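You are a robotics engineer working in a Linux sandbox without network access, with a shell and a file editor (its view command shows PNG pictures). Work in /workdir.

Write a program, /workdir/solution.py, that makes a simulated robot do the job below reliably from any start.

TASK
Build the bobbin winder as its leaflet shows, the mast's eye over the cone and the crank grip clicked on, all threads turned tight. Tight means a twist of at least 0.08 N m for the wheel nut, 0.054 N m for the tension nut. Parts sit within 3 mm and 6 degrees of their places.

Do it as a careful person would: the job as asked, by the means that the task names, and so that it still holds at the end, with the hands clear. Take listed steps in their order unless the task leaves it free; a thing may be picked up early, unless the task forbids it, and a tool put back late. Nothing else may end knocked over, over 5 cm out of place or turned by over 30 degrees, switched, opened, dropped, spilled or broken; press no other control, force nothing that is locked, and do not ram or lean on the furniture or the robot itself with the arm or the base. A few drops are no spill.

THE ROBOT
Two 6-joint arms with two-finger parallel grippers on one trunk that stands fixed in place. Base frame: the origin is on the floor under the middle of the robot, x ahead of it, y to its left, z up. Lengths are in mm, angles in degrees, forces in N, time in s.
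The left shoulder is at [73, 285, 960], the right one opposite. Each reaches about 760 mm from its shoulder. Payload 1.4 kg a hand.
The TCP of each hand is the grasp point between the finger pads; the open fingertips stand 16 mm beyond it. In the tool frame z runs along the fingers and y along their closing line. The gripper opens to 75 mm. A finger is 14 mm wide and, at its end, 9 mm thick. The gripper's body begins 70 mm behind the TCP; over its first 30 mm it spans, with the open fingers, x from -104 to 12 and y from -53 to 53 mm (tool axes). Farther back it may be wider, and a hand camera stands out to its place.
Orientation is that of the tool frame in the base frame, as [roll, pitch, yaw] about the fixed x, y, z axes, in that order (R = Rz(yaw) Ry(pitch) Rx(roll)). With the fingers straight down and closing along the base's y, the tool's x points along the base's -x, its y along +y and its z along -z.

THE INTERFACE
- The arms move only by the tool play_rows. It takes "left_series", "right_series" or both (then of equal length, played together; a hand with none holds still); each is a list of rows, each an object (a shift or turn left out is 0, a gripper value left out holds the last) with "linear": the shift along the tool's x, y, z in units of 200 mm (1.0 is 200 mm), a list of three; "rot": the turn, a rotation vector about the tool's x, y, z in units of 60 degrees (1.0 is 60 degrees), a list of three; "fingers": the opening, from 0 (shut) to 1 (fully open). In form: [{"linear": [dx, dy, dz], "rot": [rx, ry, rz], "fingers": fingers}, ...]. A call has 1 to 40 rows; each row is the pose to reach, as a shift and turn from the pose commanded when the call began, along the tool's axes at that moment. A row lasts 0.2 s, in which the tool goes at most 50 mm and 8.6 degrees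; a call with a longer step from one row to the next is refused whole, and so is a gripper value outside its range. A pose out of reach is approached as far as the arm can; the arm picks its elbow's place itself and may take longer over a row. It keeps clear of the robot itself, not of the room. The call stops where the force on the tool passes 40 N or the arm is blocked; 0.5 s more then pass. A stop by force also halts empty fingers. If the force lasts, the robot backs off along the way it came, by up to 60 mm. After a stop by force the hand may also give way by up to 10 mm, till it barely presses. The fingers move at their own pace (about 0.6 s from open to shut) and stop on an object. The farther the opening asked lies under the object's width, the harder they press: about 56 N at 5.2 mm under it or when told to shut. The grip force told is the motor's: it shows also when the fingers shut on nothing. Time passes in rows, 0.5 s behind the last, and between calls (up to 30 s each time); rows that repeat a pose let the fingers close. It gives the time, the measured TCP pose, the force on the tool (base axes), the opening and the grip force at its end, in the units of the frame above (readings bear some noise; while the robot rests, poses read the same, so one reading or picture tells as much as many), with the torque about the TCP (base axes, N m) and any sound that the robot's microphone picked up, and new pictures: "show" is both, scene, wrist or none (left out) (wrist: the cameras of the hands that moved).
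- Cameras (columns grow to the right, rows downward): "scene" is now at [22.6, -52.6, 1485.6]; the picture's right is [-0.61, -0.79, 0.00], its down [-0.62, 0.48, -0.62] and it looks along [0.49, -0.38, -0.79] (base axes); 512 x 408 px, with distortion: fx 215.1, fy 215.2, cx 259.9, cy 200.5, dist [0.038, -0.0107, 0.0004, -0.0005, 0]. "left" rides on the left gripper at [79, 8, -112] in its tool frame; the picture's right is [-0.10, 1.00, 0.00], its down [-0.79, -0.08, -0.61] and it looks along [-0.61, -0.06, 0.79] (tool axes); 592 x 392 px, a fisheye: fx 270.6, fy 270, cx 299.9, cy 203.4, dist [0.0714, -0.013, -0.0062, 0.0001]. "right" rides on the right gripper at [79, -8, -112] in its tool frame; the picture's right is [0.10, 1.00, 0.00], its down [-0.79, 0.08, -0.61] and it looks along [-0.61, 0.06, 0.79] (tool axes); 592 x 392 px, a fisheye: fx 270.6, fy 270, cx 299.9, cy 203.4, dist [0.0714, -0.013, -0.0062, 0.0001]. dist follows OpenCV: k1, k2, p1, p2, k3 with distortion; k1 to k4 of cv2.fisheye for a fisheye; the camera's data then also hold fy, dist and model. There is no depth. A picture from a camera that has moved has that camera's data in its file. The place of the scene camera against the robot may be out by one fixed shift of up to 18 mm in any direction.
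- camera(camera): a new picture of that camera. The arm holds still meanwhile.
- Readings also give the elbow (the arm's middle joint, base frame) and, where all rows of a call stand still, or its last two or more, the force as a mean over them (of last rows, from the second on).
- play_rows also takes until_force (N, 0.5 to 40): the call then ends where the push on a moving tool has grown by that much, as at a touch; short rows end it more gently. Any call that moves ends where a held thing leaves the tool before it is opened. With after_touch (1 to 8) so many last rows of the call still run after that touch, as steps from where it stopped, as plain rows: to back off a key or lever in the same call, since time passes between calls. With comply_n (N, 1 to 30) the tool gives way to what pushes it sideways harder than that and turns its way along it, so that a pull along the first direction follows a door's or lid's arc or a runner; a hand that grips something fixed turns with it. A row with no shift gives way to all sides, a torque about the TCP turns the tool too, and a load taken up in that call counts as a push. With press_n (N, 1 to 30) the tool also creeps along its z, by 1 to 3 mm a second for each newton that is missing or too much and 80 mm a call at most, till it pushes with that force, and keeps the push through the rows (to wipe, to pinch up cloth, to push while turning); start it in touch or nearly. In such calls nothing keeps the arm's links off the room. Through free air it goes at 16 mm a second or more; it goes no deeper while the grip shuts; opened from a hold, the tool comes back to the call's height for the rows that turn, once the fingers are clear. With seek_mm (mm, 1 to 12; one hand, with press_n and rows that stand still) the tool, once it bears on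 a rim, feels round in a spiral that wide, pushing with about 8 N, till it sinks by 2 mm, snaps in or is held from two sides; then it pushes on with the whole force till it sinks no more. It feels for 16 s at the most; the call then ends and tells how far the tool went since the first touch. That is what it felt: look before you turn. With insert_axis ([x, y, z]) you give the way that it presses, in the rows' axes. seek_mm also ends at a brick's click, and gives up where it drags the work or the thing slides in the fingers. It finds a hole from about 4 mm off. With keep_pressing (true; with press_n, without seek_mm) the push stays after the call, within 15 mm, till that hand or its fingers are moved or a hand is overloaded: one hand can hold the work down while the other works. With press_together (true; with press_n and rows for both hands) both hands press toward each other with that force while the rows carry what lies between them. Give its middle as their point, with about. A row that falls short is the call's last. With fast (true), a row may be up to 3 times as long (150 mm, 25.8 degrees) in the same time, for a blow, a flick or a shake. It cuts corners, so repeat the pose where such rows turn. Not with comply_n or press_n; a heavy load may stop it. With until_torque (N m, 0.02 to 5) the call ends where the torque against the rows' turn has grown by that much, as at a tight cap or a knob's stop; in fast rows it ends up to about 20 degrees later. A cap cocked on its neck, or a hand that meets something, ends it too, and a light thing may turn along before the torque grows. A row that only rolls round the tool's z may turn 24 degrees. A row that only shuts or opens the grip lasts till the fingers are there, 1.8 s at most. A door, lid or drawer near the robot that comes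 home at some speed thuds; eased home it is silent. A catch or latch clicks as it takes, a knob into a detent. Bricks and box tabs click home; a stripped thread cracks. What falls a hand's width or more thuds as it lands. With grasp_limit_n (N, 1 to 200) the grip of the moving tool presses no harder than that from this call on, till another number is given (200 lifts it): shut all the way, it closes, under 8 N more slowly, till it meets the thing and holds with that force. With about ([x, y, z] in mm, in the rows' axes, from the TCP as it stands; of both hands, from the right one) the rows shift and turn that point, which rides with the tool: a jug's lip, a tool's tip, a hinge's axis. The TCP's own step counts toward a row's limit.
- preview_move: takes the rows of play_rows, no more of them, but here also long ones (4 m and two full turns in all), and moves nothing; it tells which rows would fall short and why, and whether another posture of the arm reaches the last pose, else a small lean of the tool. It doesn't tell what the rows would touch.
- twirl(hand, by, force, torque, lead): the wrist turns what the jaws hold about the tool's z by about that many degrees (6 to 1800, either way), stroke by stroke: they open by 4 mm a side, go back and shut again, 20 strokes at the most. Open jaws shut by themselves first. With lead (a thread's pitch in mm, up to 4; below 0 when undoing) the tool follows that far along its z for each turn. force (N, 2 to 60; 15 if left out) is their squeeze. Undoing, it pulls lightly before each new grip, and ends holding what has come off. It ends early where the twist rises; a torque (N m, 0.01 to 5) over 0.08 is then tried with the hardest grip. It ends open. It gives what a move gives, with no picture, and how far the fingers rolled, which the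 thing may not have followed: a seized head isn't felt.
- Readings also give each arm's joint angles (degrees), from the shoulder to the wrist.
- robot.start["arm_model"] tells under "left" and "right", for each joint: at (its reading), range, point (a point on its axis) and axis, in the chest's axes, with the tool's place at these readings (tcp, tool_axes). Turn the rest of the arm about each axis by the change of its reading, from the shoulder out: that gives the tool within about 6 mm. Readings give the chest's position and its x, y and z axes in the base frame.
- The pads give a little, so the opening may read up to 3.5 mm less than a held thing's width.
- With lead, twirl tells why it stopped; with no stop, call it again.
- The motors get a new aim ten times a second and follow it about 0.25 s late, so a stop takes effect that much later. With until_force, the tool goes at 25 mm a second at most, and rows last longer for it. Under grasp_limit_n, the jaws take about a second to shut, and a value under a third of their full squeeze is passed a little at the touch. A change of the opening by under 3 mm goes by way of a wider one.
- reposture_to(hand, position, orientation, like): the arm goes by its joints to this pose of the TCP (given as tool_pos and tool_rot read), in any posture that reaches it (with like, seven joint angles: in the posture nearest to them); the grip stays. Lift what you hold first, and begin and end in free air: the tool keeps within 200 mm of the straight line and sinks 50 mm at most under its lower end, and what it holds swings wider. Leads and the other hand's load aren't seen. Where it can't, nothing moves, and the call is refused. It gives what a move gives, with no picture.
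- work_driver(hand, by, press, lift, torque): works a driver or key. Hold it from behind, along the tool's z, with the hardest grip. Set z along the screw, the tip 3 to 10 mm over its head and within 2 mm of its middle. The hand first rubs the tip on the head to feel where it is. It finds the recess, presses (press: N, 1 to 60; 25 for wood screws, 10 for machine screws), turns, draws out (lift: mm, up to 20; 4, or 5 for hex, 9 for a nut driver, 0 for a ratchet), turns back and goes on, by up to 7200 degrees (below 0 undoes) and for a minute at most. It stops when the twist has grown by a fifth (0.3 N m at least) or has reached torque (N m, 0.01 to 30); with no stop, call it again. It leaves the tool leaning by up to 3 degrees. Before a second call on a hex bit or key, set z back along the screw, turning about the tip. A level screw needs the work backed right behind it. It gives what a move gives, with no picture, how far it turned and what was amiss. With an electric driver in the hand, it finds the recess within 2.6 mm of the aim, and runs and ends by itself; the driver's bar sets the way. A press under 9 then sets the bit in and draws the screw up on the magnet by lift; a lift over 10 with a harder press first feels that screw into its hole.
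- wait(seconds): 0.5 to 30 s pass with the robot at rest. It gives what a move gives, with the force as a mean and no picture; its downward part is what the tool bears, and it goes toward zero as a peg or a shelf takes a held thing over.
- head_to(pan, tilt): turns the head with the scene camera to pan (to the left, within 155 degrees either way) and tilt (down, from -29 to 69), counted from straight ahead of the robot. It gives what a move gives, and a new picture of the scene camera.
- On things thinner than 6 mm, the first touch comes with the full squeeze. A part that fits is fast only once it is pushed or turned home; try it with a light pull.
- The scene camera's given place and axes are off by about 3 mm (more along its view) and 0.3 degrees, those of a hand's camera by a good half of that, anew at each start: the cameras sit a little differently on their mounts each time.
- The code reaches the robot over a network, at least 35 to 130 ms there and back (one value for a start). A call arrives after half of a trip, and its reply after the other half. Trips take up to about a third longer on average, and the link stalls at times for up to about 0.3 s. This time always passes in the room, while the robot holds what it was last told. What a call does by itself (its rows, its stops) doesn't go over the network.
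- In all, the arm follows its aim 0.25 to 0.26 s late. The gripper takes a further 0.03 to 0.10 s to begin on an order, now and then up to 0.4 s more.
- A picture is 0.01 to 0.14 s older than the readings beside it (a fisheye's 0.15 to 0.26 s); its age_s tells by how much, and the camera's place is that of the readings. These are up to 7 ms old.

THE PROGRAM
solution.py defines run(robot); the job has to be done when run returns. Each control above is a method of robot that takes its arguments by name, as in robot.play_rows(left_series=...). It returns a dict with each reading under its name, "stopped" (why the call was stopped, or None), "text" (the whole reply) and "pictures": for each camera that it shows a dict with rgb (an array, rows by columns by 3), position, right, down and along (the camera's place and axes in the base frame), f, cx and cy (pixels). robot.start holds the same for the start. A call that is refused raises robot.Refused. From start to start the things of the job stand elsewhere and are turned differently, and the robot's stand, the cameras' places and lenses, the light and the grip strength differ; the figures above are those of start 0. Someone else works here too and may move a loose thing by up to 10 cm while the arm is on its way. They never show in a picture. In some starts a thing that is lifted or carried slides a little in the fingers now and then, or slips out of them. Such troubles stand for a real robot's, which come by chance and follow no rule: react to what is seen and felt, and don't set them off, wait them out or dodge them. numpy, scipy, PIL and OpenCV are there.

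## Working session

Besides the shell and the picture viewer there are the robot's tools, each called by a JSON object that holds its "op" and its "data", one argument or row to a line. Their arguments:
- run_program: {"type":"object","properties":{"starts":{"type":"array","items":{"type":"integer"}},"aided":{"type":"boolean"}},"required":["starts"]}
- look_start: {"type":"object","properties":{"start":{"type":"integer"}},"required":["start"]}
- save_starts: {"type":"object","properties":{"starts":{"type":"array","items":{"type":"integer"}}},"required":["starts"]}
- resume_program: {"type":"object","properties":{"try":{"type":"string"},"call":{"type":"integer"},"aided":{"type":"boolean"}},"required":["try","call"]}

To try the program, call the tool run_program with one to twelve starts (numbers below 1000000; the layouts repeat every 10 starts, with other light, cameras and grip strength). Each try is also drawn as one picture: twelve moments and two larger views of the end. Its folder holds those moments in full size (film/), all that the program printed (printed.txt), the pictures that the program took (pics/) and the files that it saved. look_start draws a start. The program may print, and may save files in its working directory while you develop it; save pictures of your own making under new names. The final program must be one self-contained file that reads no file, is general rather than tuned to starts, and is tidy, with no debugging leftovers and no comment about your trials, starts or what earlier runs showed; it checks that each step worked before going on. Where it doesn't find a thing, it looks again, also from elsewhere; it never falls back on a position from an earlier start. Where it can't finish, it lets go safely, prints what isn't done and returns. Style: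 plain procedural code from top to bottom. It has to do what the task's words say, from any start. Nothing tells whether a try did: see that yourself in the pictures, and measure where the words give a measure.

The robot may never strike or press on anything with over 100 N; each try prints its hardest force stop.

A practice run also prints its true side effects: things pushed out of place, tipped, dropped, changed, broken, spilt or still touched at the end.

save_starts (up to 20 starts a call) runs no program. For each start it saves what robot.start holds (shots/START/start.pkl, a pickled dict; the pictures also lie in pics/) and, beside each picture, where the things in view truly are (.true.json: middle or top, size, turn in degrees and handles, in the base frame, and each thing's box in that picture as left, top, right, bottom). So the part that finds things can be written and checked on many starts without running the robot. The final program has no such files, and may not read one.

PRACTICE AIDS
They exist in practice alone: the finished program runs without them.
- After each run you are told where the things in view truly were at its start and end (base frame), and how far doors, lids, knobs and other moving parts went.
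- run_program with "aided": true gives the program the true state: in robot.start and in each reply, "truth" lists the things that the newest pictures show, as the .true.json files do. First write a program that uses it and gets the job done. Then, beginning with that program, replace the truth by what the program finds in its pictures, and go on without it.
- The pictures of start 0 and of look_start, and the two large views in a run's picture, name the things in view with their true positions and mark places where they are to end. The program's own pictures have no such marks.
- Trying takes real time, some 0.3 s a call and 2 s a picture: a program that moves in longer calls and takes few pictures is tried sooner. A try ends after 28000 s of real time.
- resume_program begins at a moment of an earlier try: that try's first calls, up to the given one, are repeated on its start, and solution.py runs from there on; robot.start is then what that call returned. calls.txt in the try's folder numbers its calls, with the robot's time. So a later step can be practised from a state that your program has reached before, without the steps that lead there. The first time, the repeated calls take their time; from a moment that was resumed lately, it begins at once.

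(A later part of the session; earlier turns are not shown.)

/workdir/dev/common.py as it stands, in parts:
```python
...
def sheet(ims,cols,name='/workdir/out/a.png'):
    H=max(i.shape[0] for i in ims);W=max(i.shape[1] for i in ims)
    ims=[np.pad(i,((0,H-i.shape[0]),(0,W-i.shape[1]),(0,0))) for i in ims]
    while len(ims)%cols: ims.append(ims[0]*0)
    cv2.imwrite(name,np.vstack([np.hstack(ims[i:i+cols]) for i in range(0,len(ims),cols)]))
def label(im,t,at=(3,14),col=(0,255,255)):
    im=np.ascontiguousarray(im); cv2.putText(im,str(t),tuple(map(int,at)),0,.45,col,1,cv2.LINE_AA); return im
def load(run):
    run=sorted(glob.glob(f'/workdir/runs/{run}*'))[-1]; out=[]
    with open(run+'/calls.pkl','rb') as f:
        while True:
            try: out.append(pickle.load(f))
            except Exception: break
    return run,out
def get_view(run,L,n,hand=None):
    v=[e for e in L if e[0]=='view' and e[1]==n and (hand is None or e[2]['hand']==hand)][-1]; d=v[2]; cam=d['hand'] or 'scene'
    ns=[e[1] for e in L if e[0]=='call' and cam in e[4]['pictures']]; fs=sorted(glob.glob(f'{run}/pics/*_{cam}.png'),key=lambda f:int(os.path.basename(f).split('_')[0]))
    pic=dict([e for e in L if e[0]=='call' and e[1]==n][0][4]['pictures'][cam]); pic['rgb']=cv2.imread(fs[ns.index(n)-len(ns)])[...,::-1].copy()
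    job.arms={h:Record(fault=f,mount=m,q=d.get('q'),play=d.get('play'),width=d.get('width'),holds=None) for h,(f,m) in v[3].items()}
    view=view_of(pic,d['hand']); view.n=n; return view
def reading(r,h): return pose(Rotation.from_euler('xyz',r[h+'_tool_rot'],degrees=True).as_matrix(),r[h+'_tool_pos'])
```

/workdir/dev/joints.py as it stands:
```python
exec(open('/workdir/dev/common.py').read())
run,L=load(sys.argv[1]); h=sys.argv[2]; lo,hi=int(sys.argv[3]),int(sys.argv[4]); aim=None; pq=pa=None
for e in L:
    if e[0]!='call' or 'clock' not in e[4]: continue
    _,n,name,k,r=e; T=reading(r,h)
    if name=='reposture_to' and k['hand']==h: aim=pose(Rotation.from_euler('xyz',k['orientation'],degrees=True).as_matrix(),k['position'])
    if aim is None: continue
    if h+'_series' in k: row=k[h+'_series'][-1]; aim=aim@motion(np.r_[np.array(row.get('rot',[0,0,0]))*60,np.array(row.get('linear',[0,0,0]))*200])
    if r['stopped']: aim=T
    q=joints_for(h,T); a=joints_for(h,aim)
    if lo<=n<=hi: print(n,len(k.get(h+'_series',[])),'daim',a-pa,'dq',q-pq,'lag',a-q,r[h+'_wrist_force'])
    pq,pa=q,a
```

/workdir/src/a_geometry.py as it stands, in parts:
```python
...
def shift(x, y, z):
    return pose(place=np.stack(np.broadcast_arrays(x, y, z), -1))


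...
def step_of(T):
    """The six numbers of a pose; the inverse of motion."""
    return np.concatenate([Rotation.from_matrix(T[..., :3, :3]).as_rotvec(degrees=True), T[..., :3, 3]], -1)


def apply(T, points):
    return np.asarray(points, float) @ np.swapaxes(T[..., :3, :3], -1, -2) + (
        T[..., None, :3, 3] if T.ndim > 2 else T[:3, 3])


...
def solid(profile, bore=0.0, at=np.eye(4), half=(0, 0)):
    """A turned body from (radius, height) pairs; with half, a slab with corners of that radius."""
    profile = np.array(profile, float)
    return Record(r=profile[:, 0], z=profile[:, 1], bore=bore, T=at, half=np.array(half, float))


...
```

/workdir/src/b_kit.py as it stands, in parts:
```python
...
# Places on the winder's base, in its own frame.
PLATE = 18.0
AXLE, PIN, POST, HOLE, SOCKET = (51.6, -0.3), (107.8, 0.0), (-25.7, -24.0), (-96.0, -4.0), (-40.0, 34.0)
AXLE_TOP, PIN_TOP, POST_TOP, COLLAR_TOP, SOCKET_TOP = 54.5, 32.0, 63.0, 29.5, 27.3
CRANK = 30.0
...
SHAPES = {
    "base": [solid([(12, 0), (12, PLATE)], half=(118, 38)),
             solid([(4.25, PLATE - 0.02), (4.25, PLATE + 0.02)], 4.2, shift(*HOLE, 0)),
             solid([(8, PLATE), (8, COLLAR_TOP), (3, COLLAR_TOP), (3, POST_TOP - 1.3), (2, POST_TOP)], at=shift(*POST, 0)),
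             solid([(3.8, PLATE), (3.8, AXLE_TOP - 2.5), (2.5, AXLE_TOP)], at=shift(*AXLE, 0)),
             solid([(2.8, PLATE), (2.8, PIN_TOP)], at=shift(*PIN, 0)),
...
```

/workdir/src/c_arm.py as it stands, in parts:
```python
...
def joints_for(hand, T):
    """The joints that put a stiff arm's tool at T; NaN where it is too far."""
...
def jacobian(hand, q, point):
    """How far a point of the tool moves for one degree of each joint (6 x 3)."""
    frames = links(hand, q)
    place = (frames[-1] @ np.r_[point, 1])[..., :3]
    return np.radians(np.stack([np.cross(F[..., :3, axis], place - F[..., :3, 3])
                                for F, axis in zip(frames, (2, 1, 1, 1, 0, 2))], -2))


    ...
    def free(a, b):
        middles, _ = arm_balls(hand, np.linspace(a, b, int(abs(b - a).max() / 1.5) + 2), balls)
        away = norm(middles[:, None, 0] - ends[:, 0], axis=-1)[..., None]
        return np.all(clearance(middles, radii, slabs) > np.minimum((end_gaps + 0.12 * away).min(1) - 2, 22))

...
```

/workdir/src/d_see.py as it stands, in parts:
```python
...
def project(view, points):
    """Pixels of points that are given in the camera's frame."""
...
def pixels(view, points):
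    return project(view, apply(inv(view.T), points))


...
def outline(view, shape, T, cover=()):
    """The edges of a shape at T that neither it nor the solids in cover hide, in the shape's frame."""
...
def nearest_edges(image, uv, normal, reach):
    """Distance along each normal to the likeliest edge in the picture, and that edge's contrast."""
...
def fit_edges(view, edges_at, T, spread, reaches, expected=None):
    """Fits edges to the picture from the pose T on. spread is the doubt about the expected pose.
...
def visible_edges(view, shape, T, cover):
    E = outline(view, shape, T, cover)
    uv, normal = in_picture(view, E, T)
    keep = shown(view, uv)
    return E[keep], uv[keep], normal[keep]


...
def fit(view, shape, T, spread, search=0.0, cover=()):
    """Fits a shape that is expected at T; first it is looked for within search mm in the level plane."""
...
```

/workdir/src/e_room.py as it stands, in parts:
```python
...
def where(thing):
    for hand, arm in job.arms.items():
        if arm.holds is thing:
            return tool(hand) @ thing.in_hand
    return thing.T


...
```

View /workdir/out/a.png

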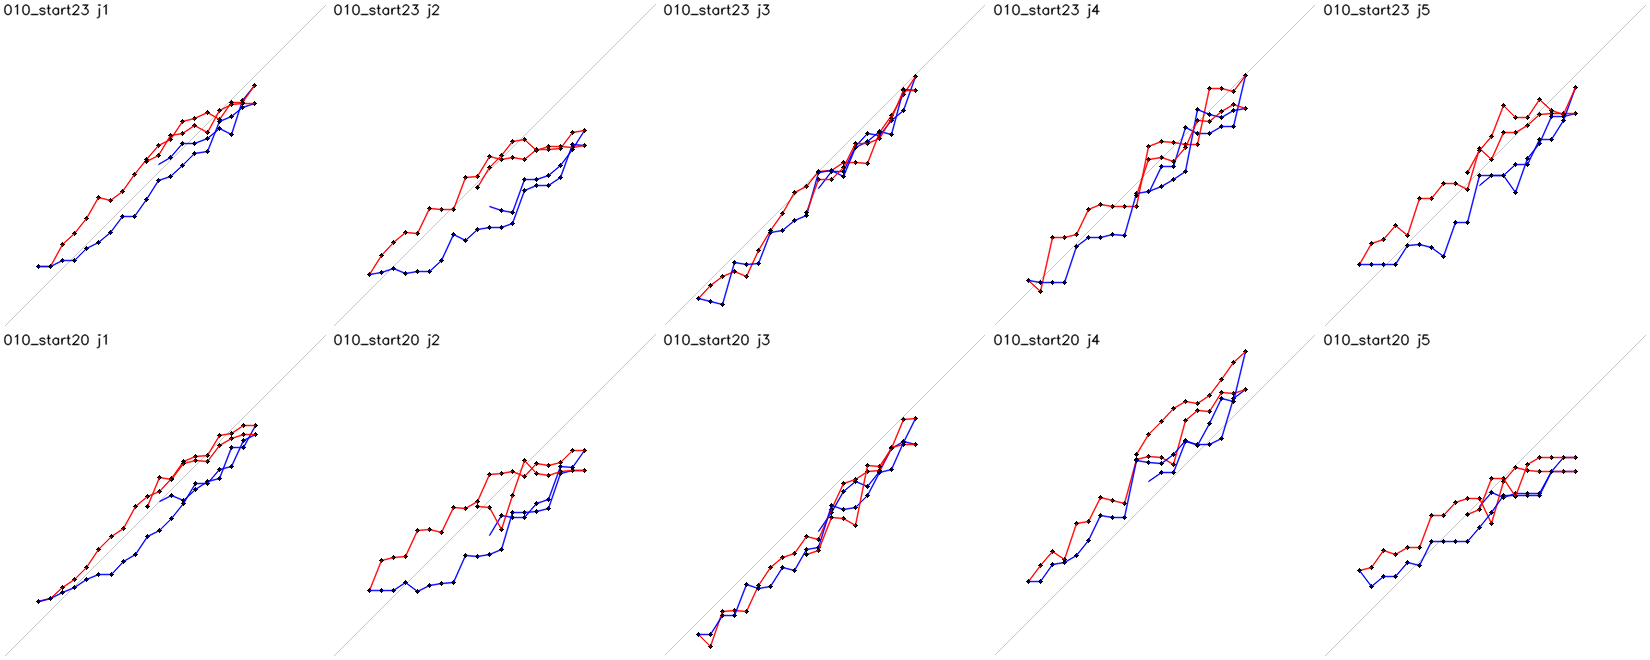

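```bash
cd /workdir && python - <<'E'
exec(open('/workdir/dev/common.py').read())
run,L=load('010_start23')
C=[e for e in L if e[0]=='call']
for e in C[7:16]+C[112:140]:
    r=e[4]; print(e[1],r['right_joint angles'],r['right_tool_pos'],r['right_tool_rot'],r['right_elbow'],joints_for('right',reading(r,'right')),r['left_tool_pos'],r['left_tool_rot'])
print(C[0][4]['pictures']['right'])
E
```

```text
7 [7.4, 35.1, 0.0, 76.9, 69.1, 89.9, 2.3] [429.7, -249.7, 900.6] [179.9, -1.0, -174.8] [228.5, -277.7, 1176.1] [ 7.42 35.04 76.93 69.02  0.14 -2.22] [188.7, 301.5, 1011.9] [179.6, -1.5, -179.9]
8 [7.5, 35.1, 0.0, 77.2, 68.9, 89.9, 2.3] [429.0, -249.3, 899.6] [179.9, -1.1, -174.8] [228.5, -277.7, 1176.1] [ 7.49 35.03 77.21 68.86  0.14 -2.29] [188.7, 301.5, 1011.9] [179.6, -1.5, -179.9]
9 [7.7, 35.1, 0.0, 77.2, 68.8, 89.9, 2.1] [428.8, -248.4, 899.1] [-180.0, -1.2, -174.5] [227.4, -276.6, 1176.6] [ 7.69 35.14 77.17 68.9   0.05 -2.19] [188.7, 301.5, 1011.9] [179.6, -1.5, -179.9]
10 [7.7, 35.1, 0.0, 77.3, 68.8, 89.9, 2.1] [428.8, -248.4, 899.1] [179.9, -1.1, -174.5] [227.4, -276.6, 1176.6] [ 7.65 35.03 77.32 68.75  0.14 -2.15] [188.7, 301.5, 1011.9] [179.6, -1.5, -179.9]
11 [7.7, 35.1, 0.0, 77.3, 68.8, 89.9, 2.2] [428.7, -248.1, 899.0] [179.9, -1.1, -174.4] [227.4, -276.6, 1176.6] [ 7.7  35.02 77.36 68.72  0.14 -2.1 ] [188.7, 301.5, 1011.9] [179.6, -1.5, -179.9]
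12 [7.9, 35.1, 0.0, 77.2, 68.9, 89.9, 2.1] [428.2, -247.5, 898.8] [-180.0, -1.2, -174.2] [231.6, -276.6, 1176.0] [ 7.85 35.03 77.4  68.77  0.04 -2.05] [188.7, 301.6, 1011.8] [179.6, -1.5, -179.9]
13 [7.8, 35.1, 0.0, 77.2, 68.9, 89.9, 2.0] [428.3, -247.9, 899.0] [179.9, -1.2, -174.3] [229.2, -276.9, 1175.5] [ 7.75 35.03 77.35 68.81  0.14 -2.05] [188.7, 301.5, 1011.8] [179.6, -1.5, -179.9]
14 [8.1, 35.1, 0.0, 77.3, 68.8, 89.9, 2.1] [428.1, -245.7, 899.2] [179.9, -1.2, -174.0] [230.7, -274.9, 1177.0] [ 8.08 35.05 77.28 68.87  0.14 -2.08] [188.6, 301.6, 1011.8] [179.6, -1.5, -179.9]
15 [8.2, 35.1, 0.0, 77.3, 68.8, 89.9, 2.2] [428.1, -244.7, 899.0] [179.9, -1.2, -173.9] [231.4, -276.6, 1175.5] [ 8.23 35.1  77.25 68.85  0.14 -2.13] [188.6, 301.6, 1011.8] [179.6, -1.5, -179.9]
112 [7.2, 36.0, 0.0, 76.9, 69.1, 89.8, 2.0] [428.6, -251.1, 894.5] [179.9, -2.1, -174.8] [232.8, -278.8, 1176.0] [ 7.24 36.1  76.85 69.15  0.17 -2.04] [188.0, 301.7, 1011.6] [179.6, -1.6, -179.9]
113 [7.3, 35.9, 0.0, 76.9, 68.9, 89.8, 2.0] [429.0, -250.8, 895.2] [179.9, -1.8, -174.8] [232.6, -280.1, 1175.5] [ 7.28 35.87 77.   68.92  0.17 -2.07] [188.0, 301.7, 1011.6] [179.6, -1.6, -179.9]
114 [7.3, 35.7, 0.0, 77.0, 69.0, 89.8, 2.0] [429.2, -250.7, 896.4] [179.9, -1.6, -174.8] [232.6, -280.1, 1175.5] [ 7.29 35.67 77.01 68.92  0.16 -2.09] [188.0, 301.7, 1011.6] [179.6, -1.6, -179.9]
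115 [7.3, 35.7, 0.0, 77.0, 69.0, 89.8, 2.0] [429.2, -250.8, 896.3] [179.9, -1.6, -174.8] [232.6, -280.1, 1175.5] [ 7.28 35.67 77.04 68.89  0.16 -2.07] [188.0, 301.7, 1011.6] [179.6, -1.6, -179.9]
116 [7.2, 35.7, 0.0, 77.1, 69.0, 89.8, 2.0] [428.3, -251.1, 895.9] [179.9, -1.8, -174.8] [232.6, -280.1, 1175.5] [ 7.25 35.66 77.17 68.96  0.16 -2.05] [188.0, 301.7, 1011.6] [179.6, -1.6, -179.9]
117 [7.2, 35.6, 0.0, 77.2, 68.9, 89.8, 2.0] [428.3, -251.2, 895.9] [179.9, -1.8, -174.8] [233.5, -276.6, 1175.5] [ 7.23 35.66 77.18 68.96  0.16 -2.03] [188.0, 301.7, 1011.6] [179.6, -1.6, -179.9]
118 [7.4, 35.5, 0.0, 77.6, 68.8, 89.8, 2.0] [426.8, -250.3, 895.3] [179.9, -2.0, -174.7] [233.5, -276.6, 1175.5] [ 7.39 35.56 77.51 68.92  0.17 -2.09] [188.0, 301.7, 1011.6] [179.6, -1.6, -179.9]
119 [7.3, 35.5, 0.0, 77.7, 69.0, 89.8, 2.0] [426.0, -251.1, 895.2] [179.9, -2.1, -174.7] [233.5, -276.6, 1175.5] [ 7.29 35.46 77.73 68.91  0.17 -1.99] [188.0, 301.7, 1011.6] [179.6, -1.6, -179.9]
120 [7.3, 35.5, 0.0, 77.7, 68.9, 89.8, 2.0] [426.1, -251.0, 895.2] [179.9, -2.1, -174.7] [233.5, -276.6, 1175.5] [ 7.31 35.48 77.69 68.92  0.17 -2.01] [188.0, 301.7, 1011.6] [179.6, -1.6, -179.9]
121 [7.3, 35.5, 0.0, 77.9, 68.8, 89.8, 2.0] [425.6, -250.9, 894.4] [179.9, -2.2, -174.7] [233.5, -276.6, 1175.5] [ 7.33 35.5  77.86 68.83  0.18 -2.03] [188.0, 301.7, 1011.6] [179.6, -1.6, -179.9]
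122 [7.3, 35.5, 0.0, 78.0, 68.8, 89.8, 2.0] [425.2, -250.8, 893.9] [179.9, -2.3, -174.7] [233.5, -276.6, 1175.5] [ 7.35 35.53 77.95 68.81  0.18 -2.04] [188.0, 301.7, 1011.6] [179.6, -1.6, -179.9]
123 [7.3, 35.5, 0.0, 78.4, 68.8, 89.8, 2.1] [423.4, -251.3, 893.0] [179.9, -2.7, -174.8] [233.5, -276.6, 1175.5] [ 7.29 35.54 78.23 68.92  0.2  -2.09] [188.0, 301.7, 1011.6] [179.6, -1.6, -179.9]
124 [7.3, 35.5, 0.0, 78.1, 69.0, 89.8, 2.0] [424.0, -251.3, 894.0] [179.9, -2.5, -174.8] [233.5, -276.6, 1175.5] [ 7.28 35.44 78.13 68.93  0.19 -2.08] [188.0, 301.7, 1011.6] [179.6, -1.6, -179.9]
125 [7.3, 35.5, 0.0, 77.8, 69.1, 89.8, 2.0] [424.8, -251.2, 895.0] [179.9, -2.4, -174.7] [233.5, -276.6, 1175.5] [ 7.3  35.49 77.79 69.12  0.18 -2.  ] [188.0, 301.7, 1011.6] [179.7, -1.6, -179.9]
126 [7.4, 35.5, 0.0, 77.5, 69.3, 89.8, 2.0] [425.2, -250.6, 896.1] [179.9, -2.3, -174.7] [233.5, -276.6, 1175.5] [ 7.37 35.45 77.57 69.27  0.18 -2.07] [188.0, 301.7, 1011.6] [179.7, -1.6, -179.9]
127 [7.5, 35.6, 0.0, 77.1, 69.4, 89.8, 2.0] [426.7, -250.0, 897.1] [179.9, -2.1, -174.6] [231.2, -276.7, 1176.8] [ 7.44 35.58 77.09 69.42  0.17 -2.04] [188.0, 301.7, 1011.6] [179.7, -1.6, -179.9]
128 [7.3, 35.6, 0.0, 77.2, 69.3, 89.8, 2.0] [427.2, -251.1, 896.5] [179.9, -2.1, -174.8] [233.0, -277.5, 1173.9] [ 7.26 35.69 77.05 69.35  0.18 -2.06] [188.0, 301.7, 1011.6] [179.7, -1.6, -179.9]
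129 [7.3, 35.6, 0.0, 77.2, 69.3, 89.8, 2.0] [427.2, -251.1, 896.5] [179.9, -2.1, -174.8] [233.0, -277.5, 1173.9] [ 7.26 35.69 77.05 69.35  0.18 -2.06] [188.0, 301.7, 1011.6] [179.7, -1.6, -179.9]
130 [7.2, 35.5, 0.0, 77.4, 68.9, 89.8, 2.0] [428.0, -251.5, 896.3] [179.9, -1.7, -174.8] [233.0, -277.5, 1173.9] [ 7.2  35.46 77.38 68.85  0.16 -2.  ] [188.0, 301.7, 1011.6] [179.7, -1.6, -179.9]
131 [7.3, 35.5, 0.0, 77.3, 69.0, 89.8, 2.0] [427.7, -250.9, 896.7] [179.9, -1.8, -174.8] [233.0, -277.5, 1173.9] [ 7.28 35.5  77.26 69.04  0.17 -2.08] [188.0, 301.7, 1011.6] [179.7, -1.6, -179.9]
132 [7.3, 35.5, 0.0, 77.1, 69.1, 89.8, 2.0] [428.4, -250.8, 897.3] [179.9, -1.7, -174.7] [233.0, -277.5, 1173.9] [ 7.3  35.54 77.03 69.13  0.16 -2.  ] [187.9, 301.7, 1011.6] [179.7, -1.6, -179.9]
133 [7.3, 35.5, 0.0, 77.2, 68.7, 89.8, 2.0] [429.3, -250.6, 896.6] [179.9, -1.4, -174.7] [233.0, -277.5, 1173.9] [ 7.31 35.48 77.23 68.69  0.15 -2.01] [187.9, 301.7, 1011.6] [179.7, -1.6, -179.9]
134 [7.3, 35.4, 0.0, 76.9, 68.9, 89.8, 2.0] [429.7, -250.3, 898.1] [179.9, -1.3, -174.7] [233.0, -277.5, 1173.9] [ 7.35 35.42 76.95 68.92  0.15 -2.05] [187.9, 301.7, 1011.6] [179.7, -1.6, -179.9]
135 [7.3, 35.5, 0.0, 76.7, 69.0, 89.8, 2.0] [430.5, -250.2, 898.7] [179.9, -1.2, -174.7] [233.0, -277.5, 1173.9] [ 7.35 35.49 76.68 69.02  0.14 -2.05] [187.9, 301.7, 1011.6] [179.7, -1.6, -179.9]
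136 [7.2, 35.5, 0.0, 76.4, 69.2, 89.8, 2.0] [431.1, -251.3, 900.2] [179.9, -1.1, -174.8] [233.0, -277.5, 1173.9] [ 7.18 35.45 76.4  69.25  0.14 -1.98] [187.9, 301.7, 1011.6] [179.7, -1.6, -179.9]
137 [7.4, 35.5, 0.0, 76.3, 68.9, 90.0, 2.1] [433.0, -250.1, 900.0] [-179.9, -0.7, -174.7] [233.0, -277.5, 1173.9] [ 7.41 35.54 76.22 68.95 -0.07 -2.11] [187.9, 301.7, 1011.6] [179.7, -1.6, -179.9]
138 [7.4, 35.5, 0.0, 76.3, 69.0, 90.0, 2.1] [432.8, -250.2, 899.8] [180.0, -0.7, -174.7] [233.0, -277.5, 1173.9] [ 7.36 35.49 76.34 68.87  0.03 -2.06] [187.9, 301.7, 1011.6] [179.7, -1.6, -179.9]
139 [7.3, 35.5, 0.0, 76.1, 69.1, 90.0, 2.1] [432.8, -250.6, 900.3] [-180.0, -0.8, -174.7] [233.0, -277.5, 1173.9] [ 7.3  35.56 76.12 69.11  0.03 -2.  ] [187.9, 301.7, 1011.6] [179.7, -1.6, -179.9]
{'position': array([ 175.6, -307.4, 1130.9]), 'right': array([-0.11,  0.99,  0.  ]), 'down': array([0.79, 0.08, 0.61]), 'along': array([ 0.61,  0.07, -0.79]), 'f': 270.6, 'cx': 299.9, 'cy': 203.4, 'fy': 270.0, 'dist': array([ 0.07, -0.01, -0.01,  0.  ]), 'model': 'fisheye', 'age_s': 0.229}
```

```bash
cd /workdir && python dev/joints.py 009 right 133 139; python dev/joints.py 009 right 145 149;  python dev/joints.py 009 right 163 167; python dev/joints.py 009 right 183 187; python - <<'E'
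exec(open('/workdir/dev/common.py').read())
run,L=load('009')
C={e[1]:e[4] for e in L if e[0]=='call'}
q=joints_for('right',reading(C[187],'right')); print(q); print(jacobian('right',q,(0,0,10))); print(C[187]['text'])
E
```

```text
133 3 daim [ 0.18 -0.65  1.43 -1.16 -0.25  0.73] dq [ 0.2  -0.48  0.85 -0.65 -0.21  0.5 ] lag [ 0.12 -0.45  0.14 -0.06 -0.28  0.2 ] [1.0, 0.1, 0.3]
134 3 daim [-0.57 -0.17  0.14 -0.07  0.63 -0.8 ] dq [-0.21 -0.03 -0.03  0.06  0.1  -0.49] lag [-0.25 -0.59  0.31 -0.19  0.25 -0.1 ] [0.7, 1.1, -0.6]
135 3 daim [-0.13 -0.14  0.17 -0.12 -0.3   0.73] dq [-0.2  -0.26  0.39 -0.33 -0.01  0.2 ] lag [-0.17 -0.47  0.1   0.02 -0.04  0.43] [0.6, 0.3, -0.6]
137 5 daim [ 0.16  1.63 -1.57  1.18  0.27  0.07] dq [ 0.05  0.82 -1.39  1.17  0.22  0.35] lag [-0.07  0.34 -0.09  0.03  0.01  0.16] [-0.1, -0.8, 0.0]
138 7 daim [ 0.05  0.21  0.77 -0.98 -0.47 -0.52] dq [-0.02  0.09  0.46 -0.65 -0.3  -0.38] lag [ 0.    0.45  0.21 -0.29 -0.16  0.01] [-0.5, 0.1, 1.5]
139 10 daim [-0.02  0.51  0.72 -1.23  0.48  0.42] dq [-0.01 -0.09  0.21 -0.23  0.1   0.11] lag [-0.01  1.05  0.73 -1.29  0.23  0.32] [0.9, 1.2, 4.9]
145 3 daim [-0.49  0.21 -0.68  0.69 -0.65  0.48] dq [-0.24  0.08 -0.16  0.3  -0.29  0.15] lag [-0.07  0.34 -0.4   0.28 -0.18  0.23] [-0.8, 0.0, 0.7]
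147 5 daim [ 0.02  0.82 -0.69  0.41  0.64 -0.59] dq [ 0.01  0.94 -1.05  0.69  0.32 -0.31] lag [-0.06  0.22 -0.04 -0.01  0.14 -0.06] [-1.7, 0.4, -0.1]
148 5 daim [ 0.01  0.21  0.77 -0.98 -0.54  0.52] dq [ 0.01  0.05 -0.03 -0.21 -0.11  0.19] lag [-0.06  0.38  0.76 -0.78 -0.3   0.27] [0.5, 0.2, 2.9]
149 9 daim [ 0.05  0.5   0.73 -1.24  0.05 -0.21] dq [ 0.05 -0.09  0.21 -0.23 -0.   -0.05] lag [-0.06  0.97  1.28 -1.79 -0.25  0.12] [0.3, 0.6, 5.5]
163 3 daim [-0.03  0.33 -0.23  0.25  0.01 -0.76] dq [-0.04  0.44 -0.33  0.29  0.01 -0.16] lag [-0.06  0.37 -0.29  0.23 -0.1  -0.45] [-1.1, 0.7, 0.0]
165 5 daim [ 0.1   0.15  0.93 -1.12 -0.34 -0.13] dq [ 0.03  0.33  0.01 -0.33 -0.2  -0.33] lag [ 0.01  0.2   0.64 -0.56 -0.24 -0.25] [0.5, -0.1, 1.0]
166 5 daim [ 0.04  0.08  0.33 -0.54  0.54  0.52] dq [-0.04 -0.21  0.37 -0.37  0.19  0.14] lag [ 0.08  0.49  0.6  -0.73  0.11  0.14] [1.7, 0.3, 3.1]
167 10 daim [-0.05  0.62  0.73 -1.24 -0.36 -0.16] dq [ 0.05 -0.08  0.21 -0.23 -0.1  -0.05] lag [-0.02  1.19  1.11 -1.73 -0.15  0.02] [1.3, 0.6, 4.9]
183 3 daim [-0.04  0.11  0.67 -0.77 -1.   -0.67] dq [-0.01  0.16  0.21 -0.35 -0.9  -0.39] lag [-0.11  0.36  0.13 -0.16 -0.08 -0.08] [-0.4, -0.2, 1.4]
185 5 daim [-0.02 -0.08  0.69 -0.87  0.95  0.75] dq [ 0.01  0.05  0.56 -0.72  0.49  0.39] lag [-0.13  0.23  0.26 -0.31  0.38  0.28] [0.5, 0.7, 0.6]
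186 5 daim [ 0.01  0.32  0.33 -0.54 -0.54 -0.52] dq [ 0.02  0.05 -0.01 -0.03 -0.1  -0.12] lag [-0.15  0.5   0.61 -0.82 -0.06 -0.12] [-0.3, -0.2, 2.6]
187 9 daim [ 0.06  0.5   0.73 -1.23  0.3   0.17] dq [-0.08 -0.2   0.39 -0.4   0.19  0.08] lag [-0.    1.2   0.94 -1.65  0.05 -0.03] [-0.3, 0.7, 5.9]
[17.05 50.21 68.3  61.65  1.11 -1.85]
[[-2.24  7.02  0.  ]
 [-2.43 -0.74 -7.02]
 [-5.25 -1.61 -3.48]
 [-4.17 -1.28  0.78]
 [-0.9   2.94  0.08]
 [ 0.2  -0.74 -0.01]]
clock: 264.1
left_tool_pos: [190.8, 301.0, 1011.9]
left_tool_rot: [178.6, -0.9, -178.8]
left_wrist_force: [0.0, -1.8, -0.5]
left_mean force: [0.05, 0.13, -0.1]
left_moment: [0.0, 0.01, -0.03]
left_grip_width: 75.1
left_finger_force: 0.0
left_joint angles: [0.7, -20.0, 0.0, 113.9, 87.0, 91.4, 1.9]
left_elbow: [-8.3, 302.0, 1210.2]
right_tool_pos: [462.2, -171.8, 824.6]
right_tool_rot: [178.9, -0.2, -164.8]
right_wrist_force: [-0.3, 0.7, 5.9]
right_mean force: [0.33, 0.31, 6.04]
right_moment: [-0.04, 0.04, 0.03]
right_grip_width: 10.5
right_finger_force: 19.7
right_joint angles: [17.1, 50.2, 0.0, 68.3, 61.7, 88.9, 1.9]
right_elbow: [271.6, -234.9, 1128.2]
right joints allow a turn about the tool's z of: [120.0, -120.0]
chest position: [-0.2, 0.1, 960.0]
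chest axes: [[1.0, 0.0, 0.0001], [0.0, 1.0, 0.0], [-0.0001, 0.0, 1.0]]
head pan, tilt: [-32.5, 55.1]
```

```bash
cd /workdir && python - <<'E'
s=open('src/b_kit.py').read()
s=s.replace("PLATE = 18.0","FELT, PLATE = 2.0, 20.0       # the table's cover hides the lowest millimetres of what stands on it")
s=s.replace("= 54.5, 32.0, 63.0, 29.5, 27.3","= 56.0, 34.0, 64.0, 31.5, 29.3").replace("solid([(12, 0), (12, PLATE)]","solid([(12, FELT), (12, PLATE)]")
open('src/b_kit.py','w').write(s)
E
cat > dev/crops.py <<'E'
exec(open('/workdir/dev/common.py').read())
run,L=load('009'); ims=[]
def crop(v,shape,T,p,half=13,size=220,raw=False,cover=()):
    c=pixels(v,apply(T,p)); d=norm(apply(T,p)-v.T[:3,3]); hp=half*270/d; sc=size/2/hp
    M=np.array([[sc,0,size/2-sc*c[0]],[0,sc,size/2-sc*c[1]]]); im=cv2.warpAffine(v.rgb[...,::-1],M,(size,size),flags=cv2.INTER_CUBIC).astype(float)
    lo,hi=np.percentile(im,[1,97]); im=(255*np.clip((im-lo*.7)/(hi-lo*.7),0,1)**.8).astype(np.uint8)
    if not raw:
        for u in visible_edges(v,shape,T,cover)[1]: cv2.circle(im,tuple(np.round((M@np.r_[u,1])*16).astype(int)),14,(0,0,255),-1,cv2.LINE_AA,4)
    return im[::-1,::-1].copy()
if __name__=='__main__':
  for n in (9,13,15,17,67,108):
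    v=get_view(run,L,n); e=[e for e in L if e[0]=='fit' and e[1]==n and e[2]=='base'][-1]; v.T=e[7]
    f=fit(v,SHAPES['base'],e[4]@shift(0,0,-2),(2,2,2,5,5,5))
    for p in ((*POST,POST_TOP-6),(*POST,26),(*AXLE,AXLE_TOP-6),(*AXLE,24),(*PIN,27),(*SOCKET,26),(*HOLE,20)): ims.append(label(crop(v,SHAPES['base'],f.T,p),f'{n} {f.score:.2f}'))
  sheet(ims,7)
E
python dev/crops.py && echo ok
```

```text
ok/workdir/dev/crops.py:6: RuntimeWarning: invalid value encountered in divide
  lo,hi=np.percentile(im,[1,97]); im=(255*np.clip((im-lo*.7)/(hi-lo*.7),0,1)**.8).astype(np.uint8)
/workdir/dev/crops.py:6: RuntimeWarning: invalid value encountered in cast
  lo,hi=np.percentile(im,[1,97]); im=(255*np.clip((im-lo*.7)/(hi-lo*.7),0,1)**.8).astype(np.uint8)
```

View /workdir/out/a.png

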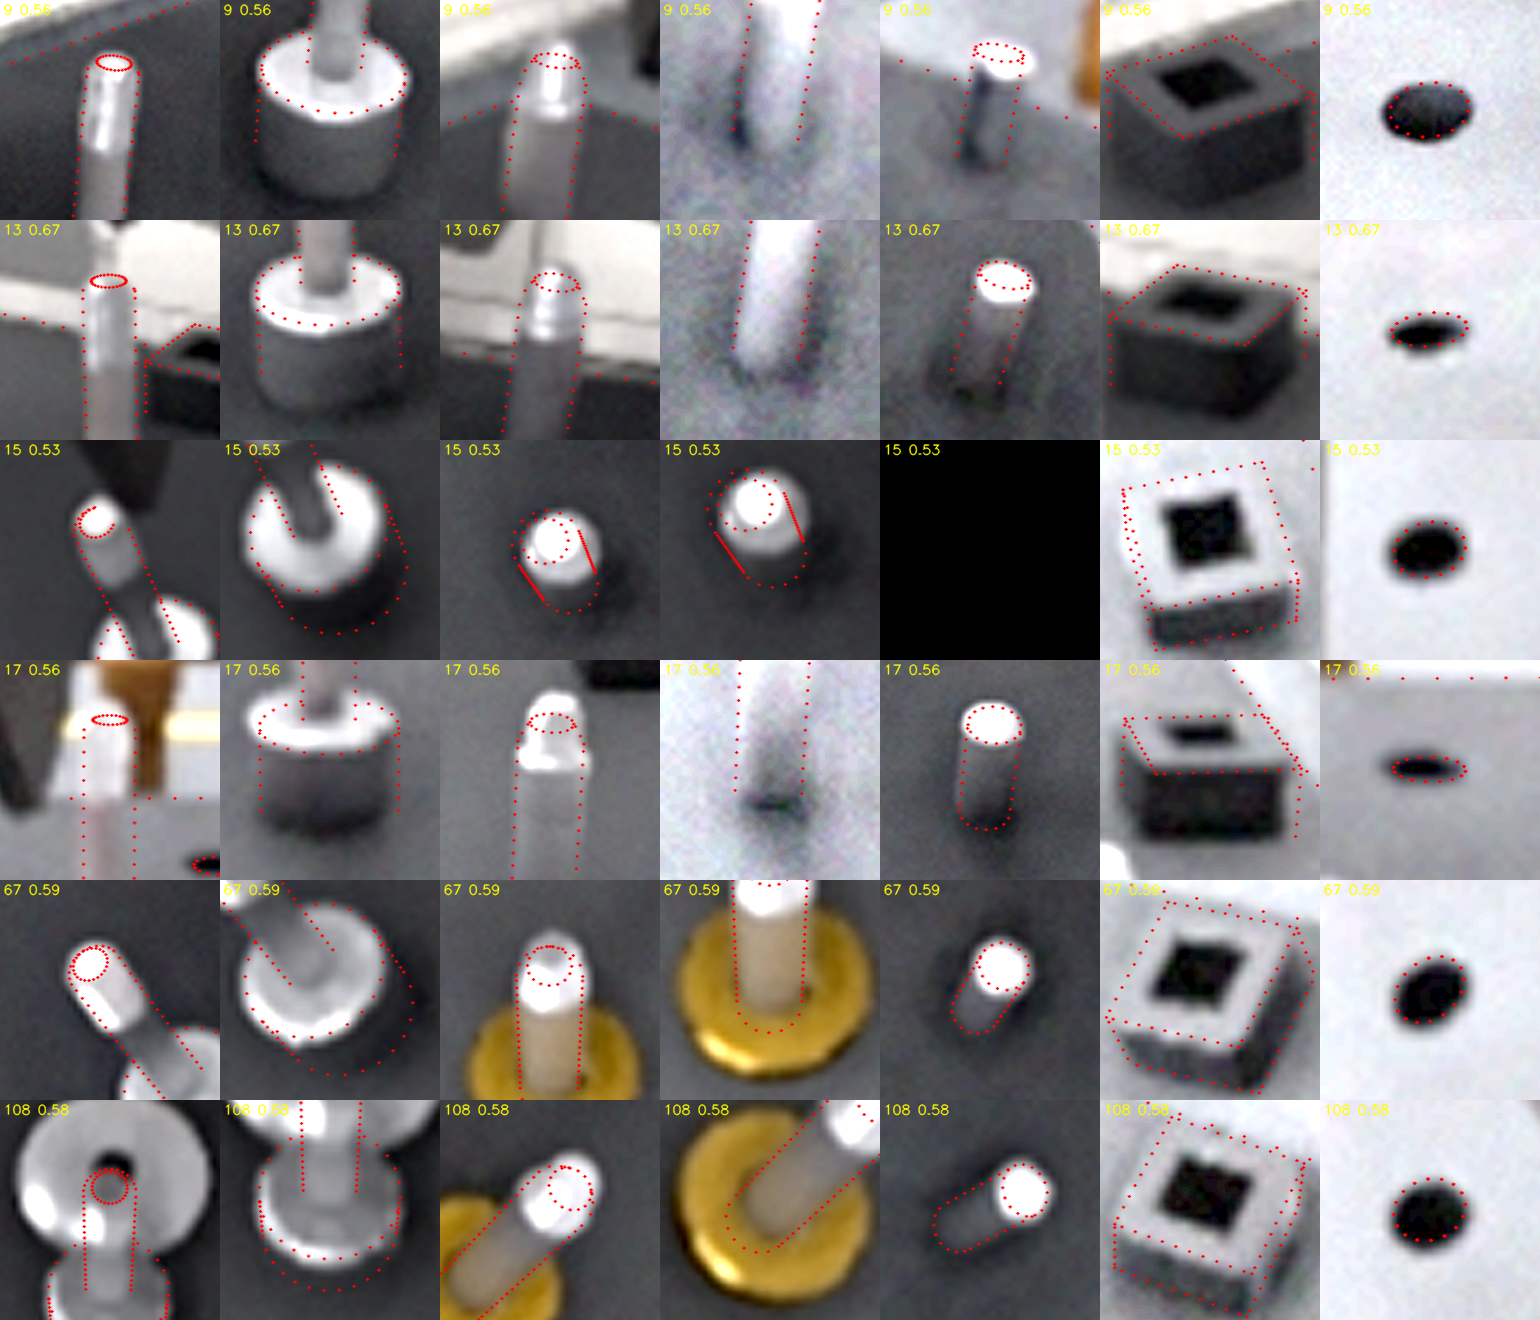

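```bash
cd /workdir && cat >> dev/common.py <<'E'
def crop(v,shape,T,p,half=13,size=220,raw=False,cover=(),more=()):
    c=pixels(v,apply(T,p)); d=norm(apply(T,p)-v.T[:3,3]); hp=half*270/d; sc=size/2/hp
    M=np.array([[sc,0,size/2-sc*c[0]],[0,sc,size/2-sc*c[1]]]); im=cv2.warpAffine(v.rgb[...,::-1],M,(size,size),flags=cv2.INTER_CUBIC).astype(float)
    lo,hi=np.percentile(im,[1,98]); im=(255*np.clip((im-lo*.6)/(hi-lo*.6+1),0,1)**.8).astype(np.uint8)
    if not raw:
        for (sh,TT,cv),col in zip([(shape,T,cover)]+list(more),[(0,0,255),(0,255,0),(255,255,0),(255,0,255)]*9):
            for u in visible_edges(v,sh,TT,cv)[1]:
                if abs(M@np.r_[u,1]).max()<2000: cv2.circle(im,tuple(np.round((M@np.r_[u,1])*16).astype(int)),13,col,-1,cv2.LINE_AA,4)
    return im[::-1,::-1].copy()
def dimfit(make,P,free,items,spread,iters=4,prior=1.5):
    """items: records with view,T,cover. Gauss-Newton on the shape's numbers with poses free."""
    from scipy.spatial import cKDTree
    P=dict(P); P0=dict(P)
    for it in range(iters):
        H=np.eye(len(free))/prior**2; g=np.array([(P0[k]-P[k])/prior**2 for k in free]); sc=[]
        for m in items:
            v=m.view; T0=getattr(m,'T0',m.T); f=fit_edges(v,lambda at:visible_edges(v,make(P),at,m.cover),m.T,spread,(3,2,2),T0); m.T=f.T; m.score=f.score; sc.append(f.score)
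            E,uv,nn=visible_edges(v,make(P),m.T,m.cover)
            if len(E)<10: continue
            reach=3 if it<iters-2 else 2
            off,con=nearest_edges(v.rgb.astype(np.float32),uv,nn,reach); w=np.clip(con/.06,0,1)**2/(1+(off/(.3*reach+.2))**2)**2*E[:,9]
            moved=project(v,apply(inv(v.T)@m.T,E[:,:3]+.05*np.eye(3)[:,None])); sl=np.sum((moved-uv)*nn,-1).T/.05
            Jp=np.column_stack([np.radians(np.cross(E[:,:3],sl)),sl]); Jd=[]
            for k in free:
                E2=outline(v,make({**P,k:P[k]+.05}),m.T); d,i=cKDTree(np.c_[E2[:,:3],E2[:,6:9]*2]).query(np.c_[E[:,:3],E[:,6:9]*2]); dd=E2[i,:3]-E[:,:3]; dd-=np.sum(dd*E[:,3:6],1,keepdims=True)*E[:,3:6]
                Jd.append(np.where(norm(dd,axis=1)<.08,np.sum(dd*sl,1)/.05,0))
            Jd=np.array(Jd).T; A=Jp.T@(Jp*w[:,None])+np.diag(1/np.square(spread)); B=Jp.T@(Jd*w[:,None])
            H+=Jd.T@(Jd*w[:,None])-B.T@np.linalg.solve(A,B); g+=Jd.T@(w*off)-B.T@np.linalg.solve(A,Jp.T@(w*off)-step_of(inv(T0)@m.T)/np.square(spread))
        st=np.linalg.solve(H,g)
        for k,s in zip(free,st): P[k]+=float(np.clip(1.3*s,-1,1))
    print('score',np.round(np.mean(sc),3),len(items),{k:(round(P[k],2),round(float(s),2)) for k,s in zip(free,np.sqrt(np.diag(inv(H))))})
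    return P
E
cat > dev/dimbase.py <<'E'
exec(open('/workdir/dev/common.py').read())
def make(p):
    g=Record(**p); return [solid([(g.cr,g.felt),(g.cr,20)],half=(130-g.cr,g.w-g.cr)),solid([(g.hr+.05,19.98),(g.hr+.05,20.02)],g.hr,shift(g.hx,g.hy,0)),
     solid([(g.colr,20),(g.colr,g.col),(g.pr,g.col),(g.pr,g.pt-.7),(g.pr-.6,g.pt)],at=shift(g.px,g.py,0)),
     solid([(g.ar,20),(g.ar,g.ash),(g.sr,g.ash),(g.sr,g.at-.7),(g.sr-.6,g.at)],at=shift(g.ax,g.ay,0)),
     solid([(g.nr,20),(g.nr,g.nt)],at=shift(g.nx,g.ny,0)),solid([(2,20),(2,g.st)],at=shift(g.sx,g.sy,0),half=(g.sh,g.sh)),
     solid([(.2,g.st-.02),(.2,g.st+.02)],.1,shift(g.sx,g.sy,0),half=(g.sq,g.sq))]
P=dict(cr=12,felt=2,w=50,hr=4.3,hx=-96,hy=-4,colr=8,col=30,pr=3,pt=64,px=-26,py=-24,ar=4,ash=52,sr=3,at=59.5,ax=52,ay=0,nr=3,nt=34,nx=108,ny=0,st=28.5,sx=-40,sy=34,sh=6.5,sq=4.1)
run,L=load('009'); items=[]
for n in (7,9,11,13,15,17,30,43,57,67,95,108,122,136,191):
    v=get_view(run,L,n); e=[e for e in L if e[0]=='fit' and e[1]==n and e[2]=='base'][-1]; v.T=e[7]; items.append(Record(view=v,T=e[4]@shift(0,0,-2),cover=e[8]))
P=dimfit(make,P,list(P),items,(2,2,2,5,5,5),7)
ims=[]
for m in [items[i] for i in (1,3,4,5,9)]:
    for p in ((*POST,POST_TOP-6),(*POST,26),(*AXLE,AXLE_TOP-2),(*AXLE,24),(*PIN,27),(*SOCKET,26),(*HOLE,20),(125,-45,10)): ims.append(label(crop(m.view,make(P),m.T,p,size=200),f'{m.view.n} {m.score:.2f}'))
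sheet(ims,8)
E
time python dev/dimbase.py
```

```text
score 0.708 15 {'cr': (12.46, 0.23), 'felt': (2.68, 0.15), 'w': (50.04, 0.05), 'hr': (4.59, 0.06), 'hx': (-95.18, 0.11), 'hy': (-5.01, 0.1), 'colr': (7.99, 0.05), 'col': (31.77, 0.17), 'pr': (2.79, 0.03), 'pt': (64.42, 0.15), 'px': (-25.09, 0.14), 'py': (-25.06, 0.1), 'ar': (3.97, 0.04), 'ash': (50.92, 0.22), 'sr': (3.08, 0.06), 'at': (57.22, 0.18), 'ax': (52.12, 0.12), 'ay': (-0.0, 0.11), 'nr': (2.86, 0.05), 'nt': (32.94, 0.2), 'nx': (108.25, 0.12), 'ny': (0.07, 0.11), 'st': (29.99, 0.11), 'sx': (-40.05, 0.11), 'sy': (32.99, 0.09), 'sh': (6.71, 0.04), 'sq': (4.39, 0.05)}
real	1m10.605s
user	1m8.775s
sys	0m0.269s
```

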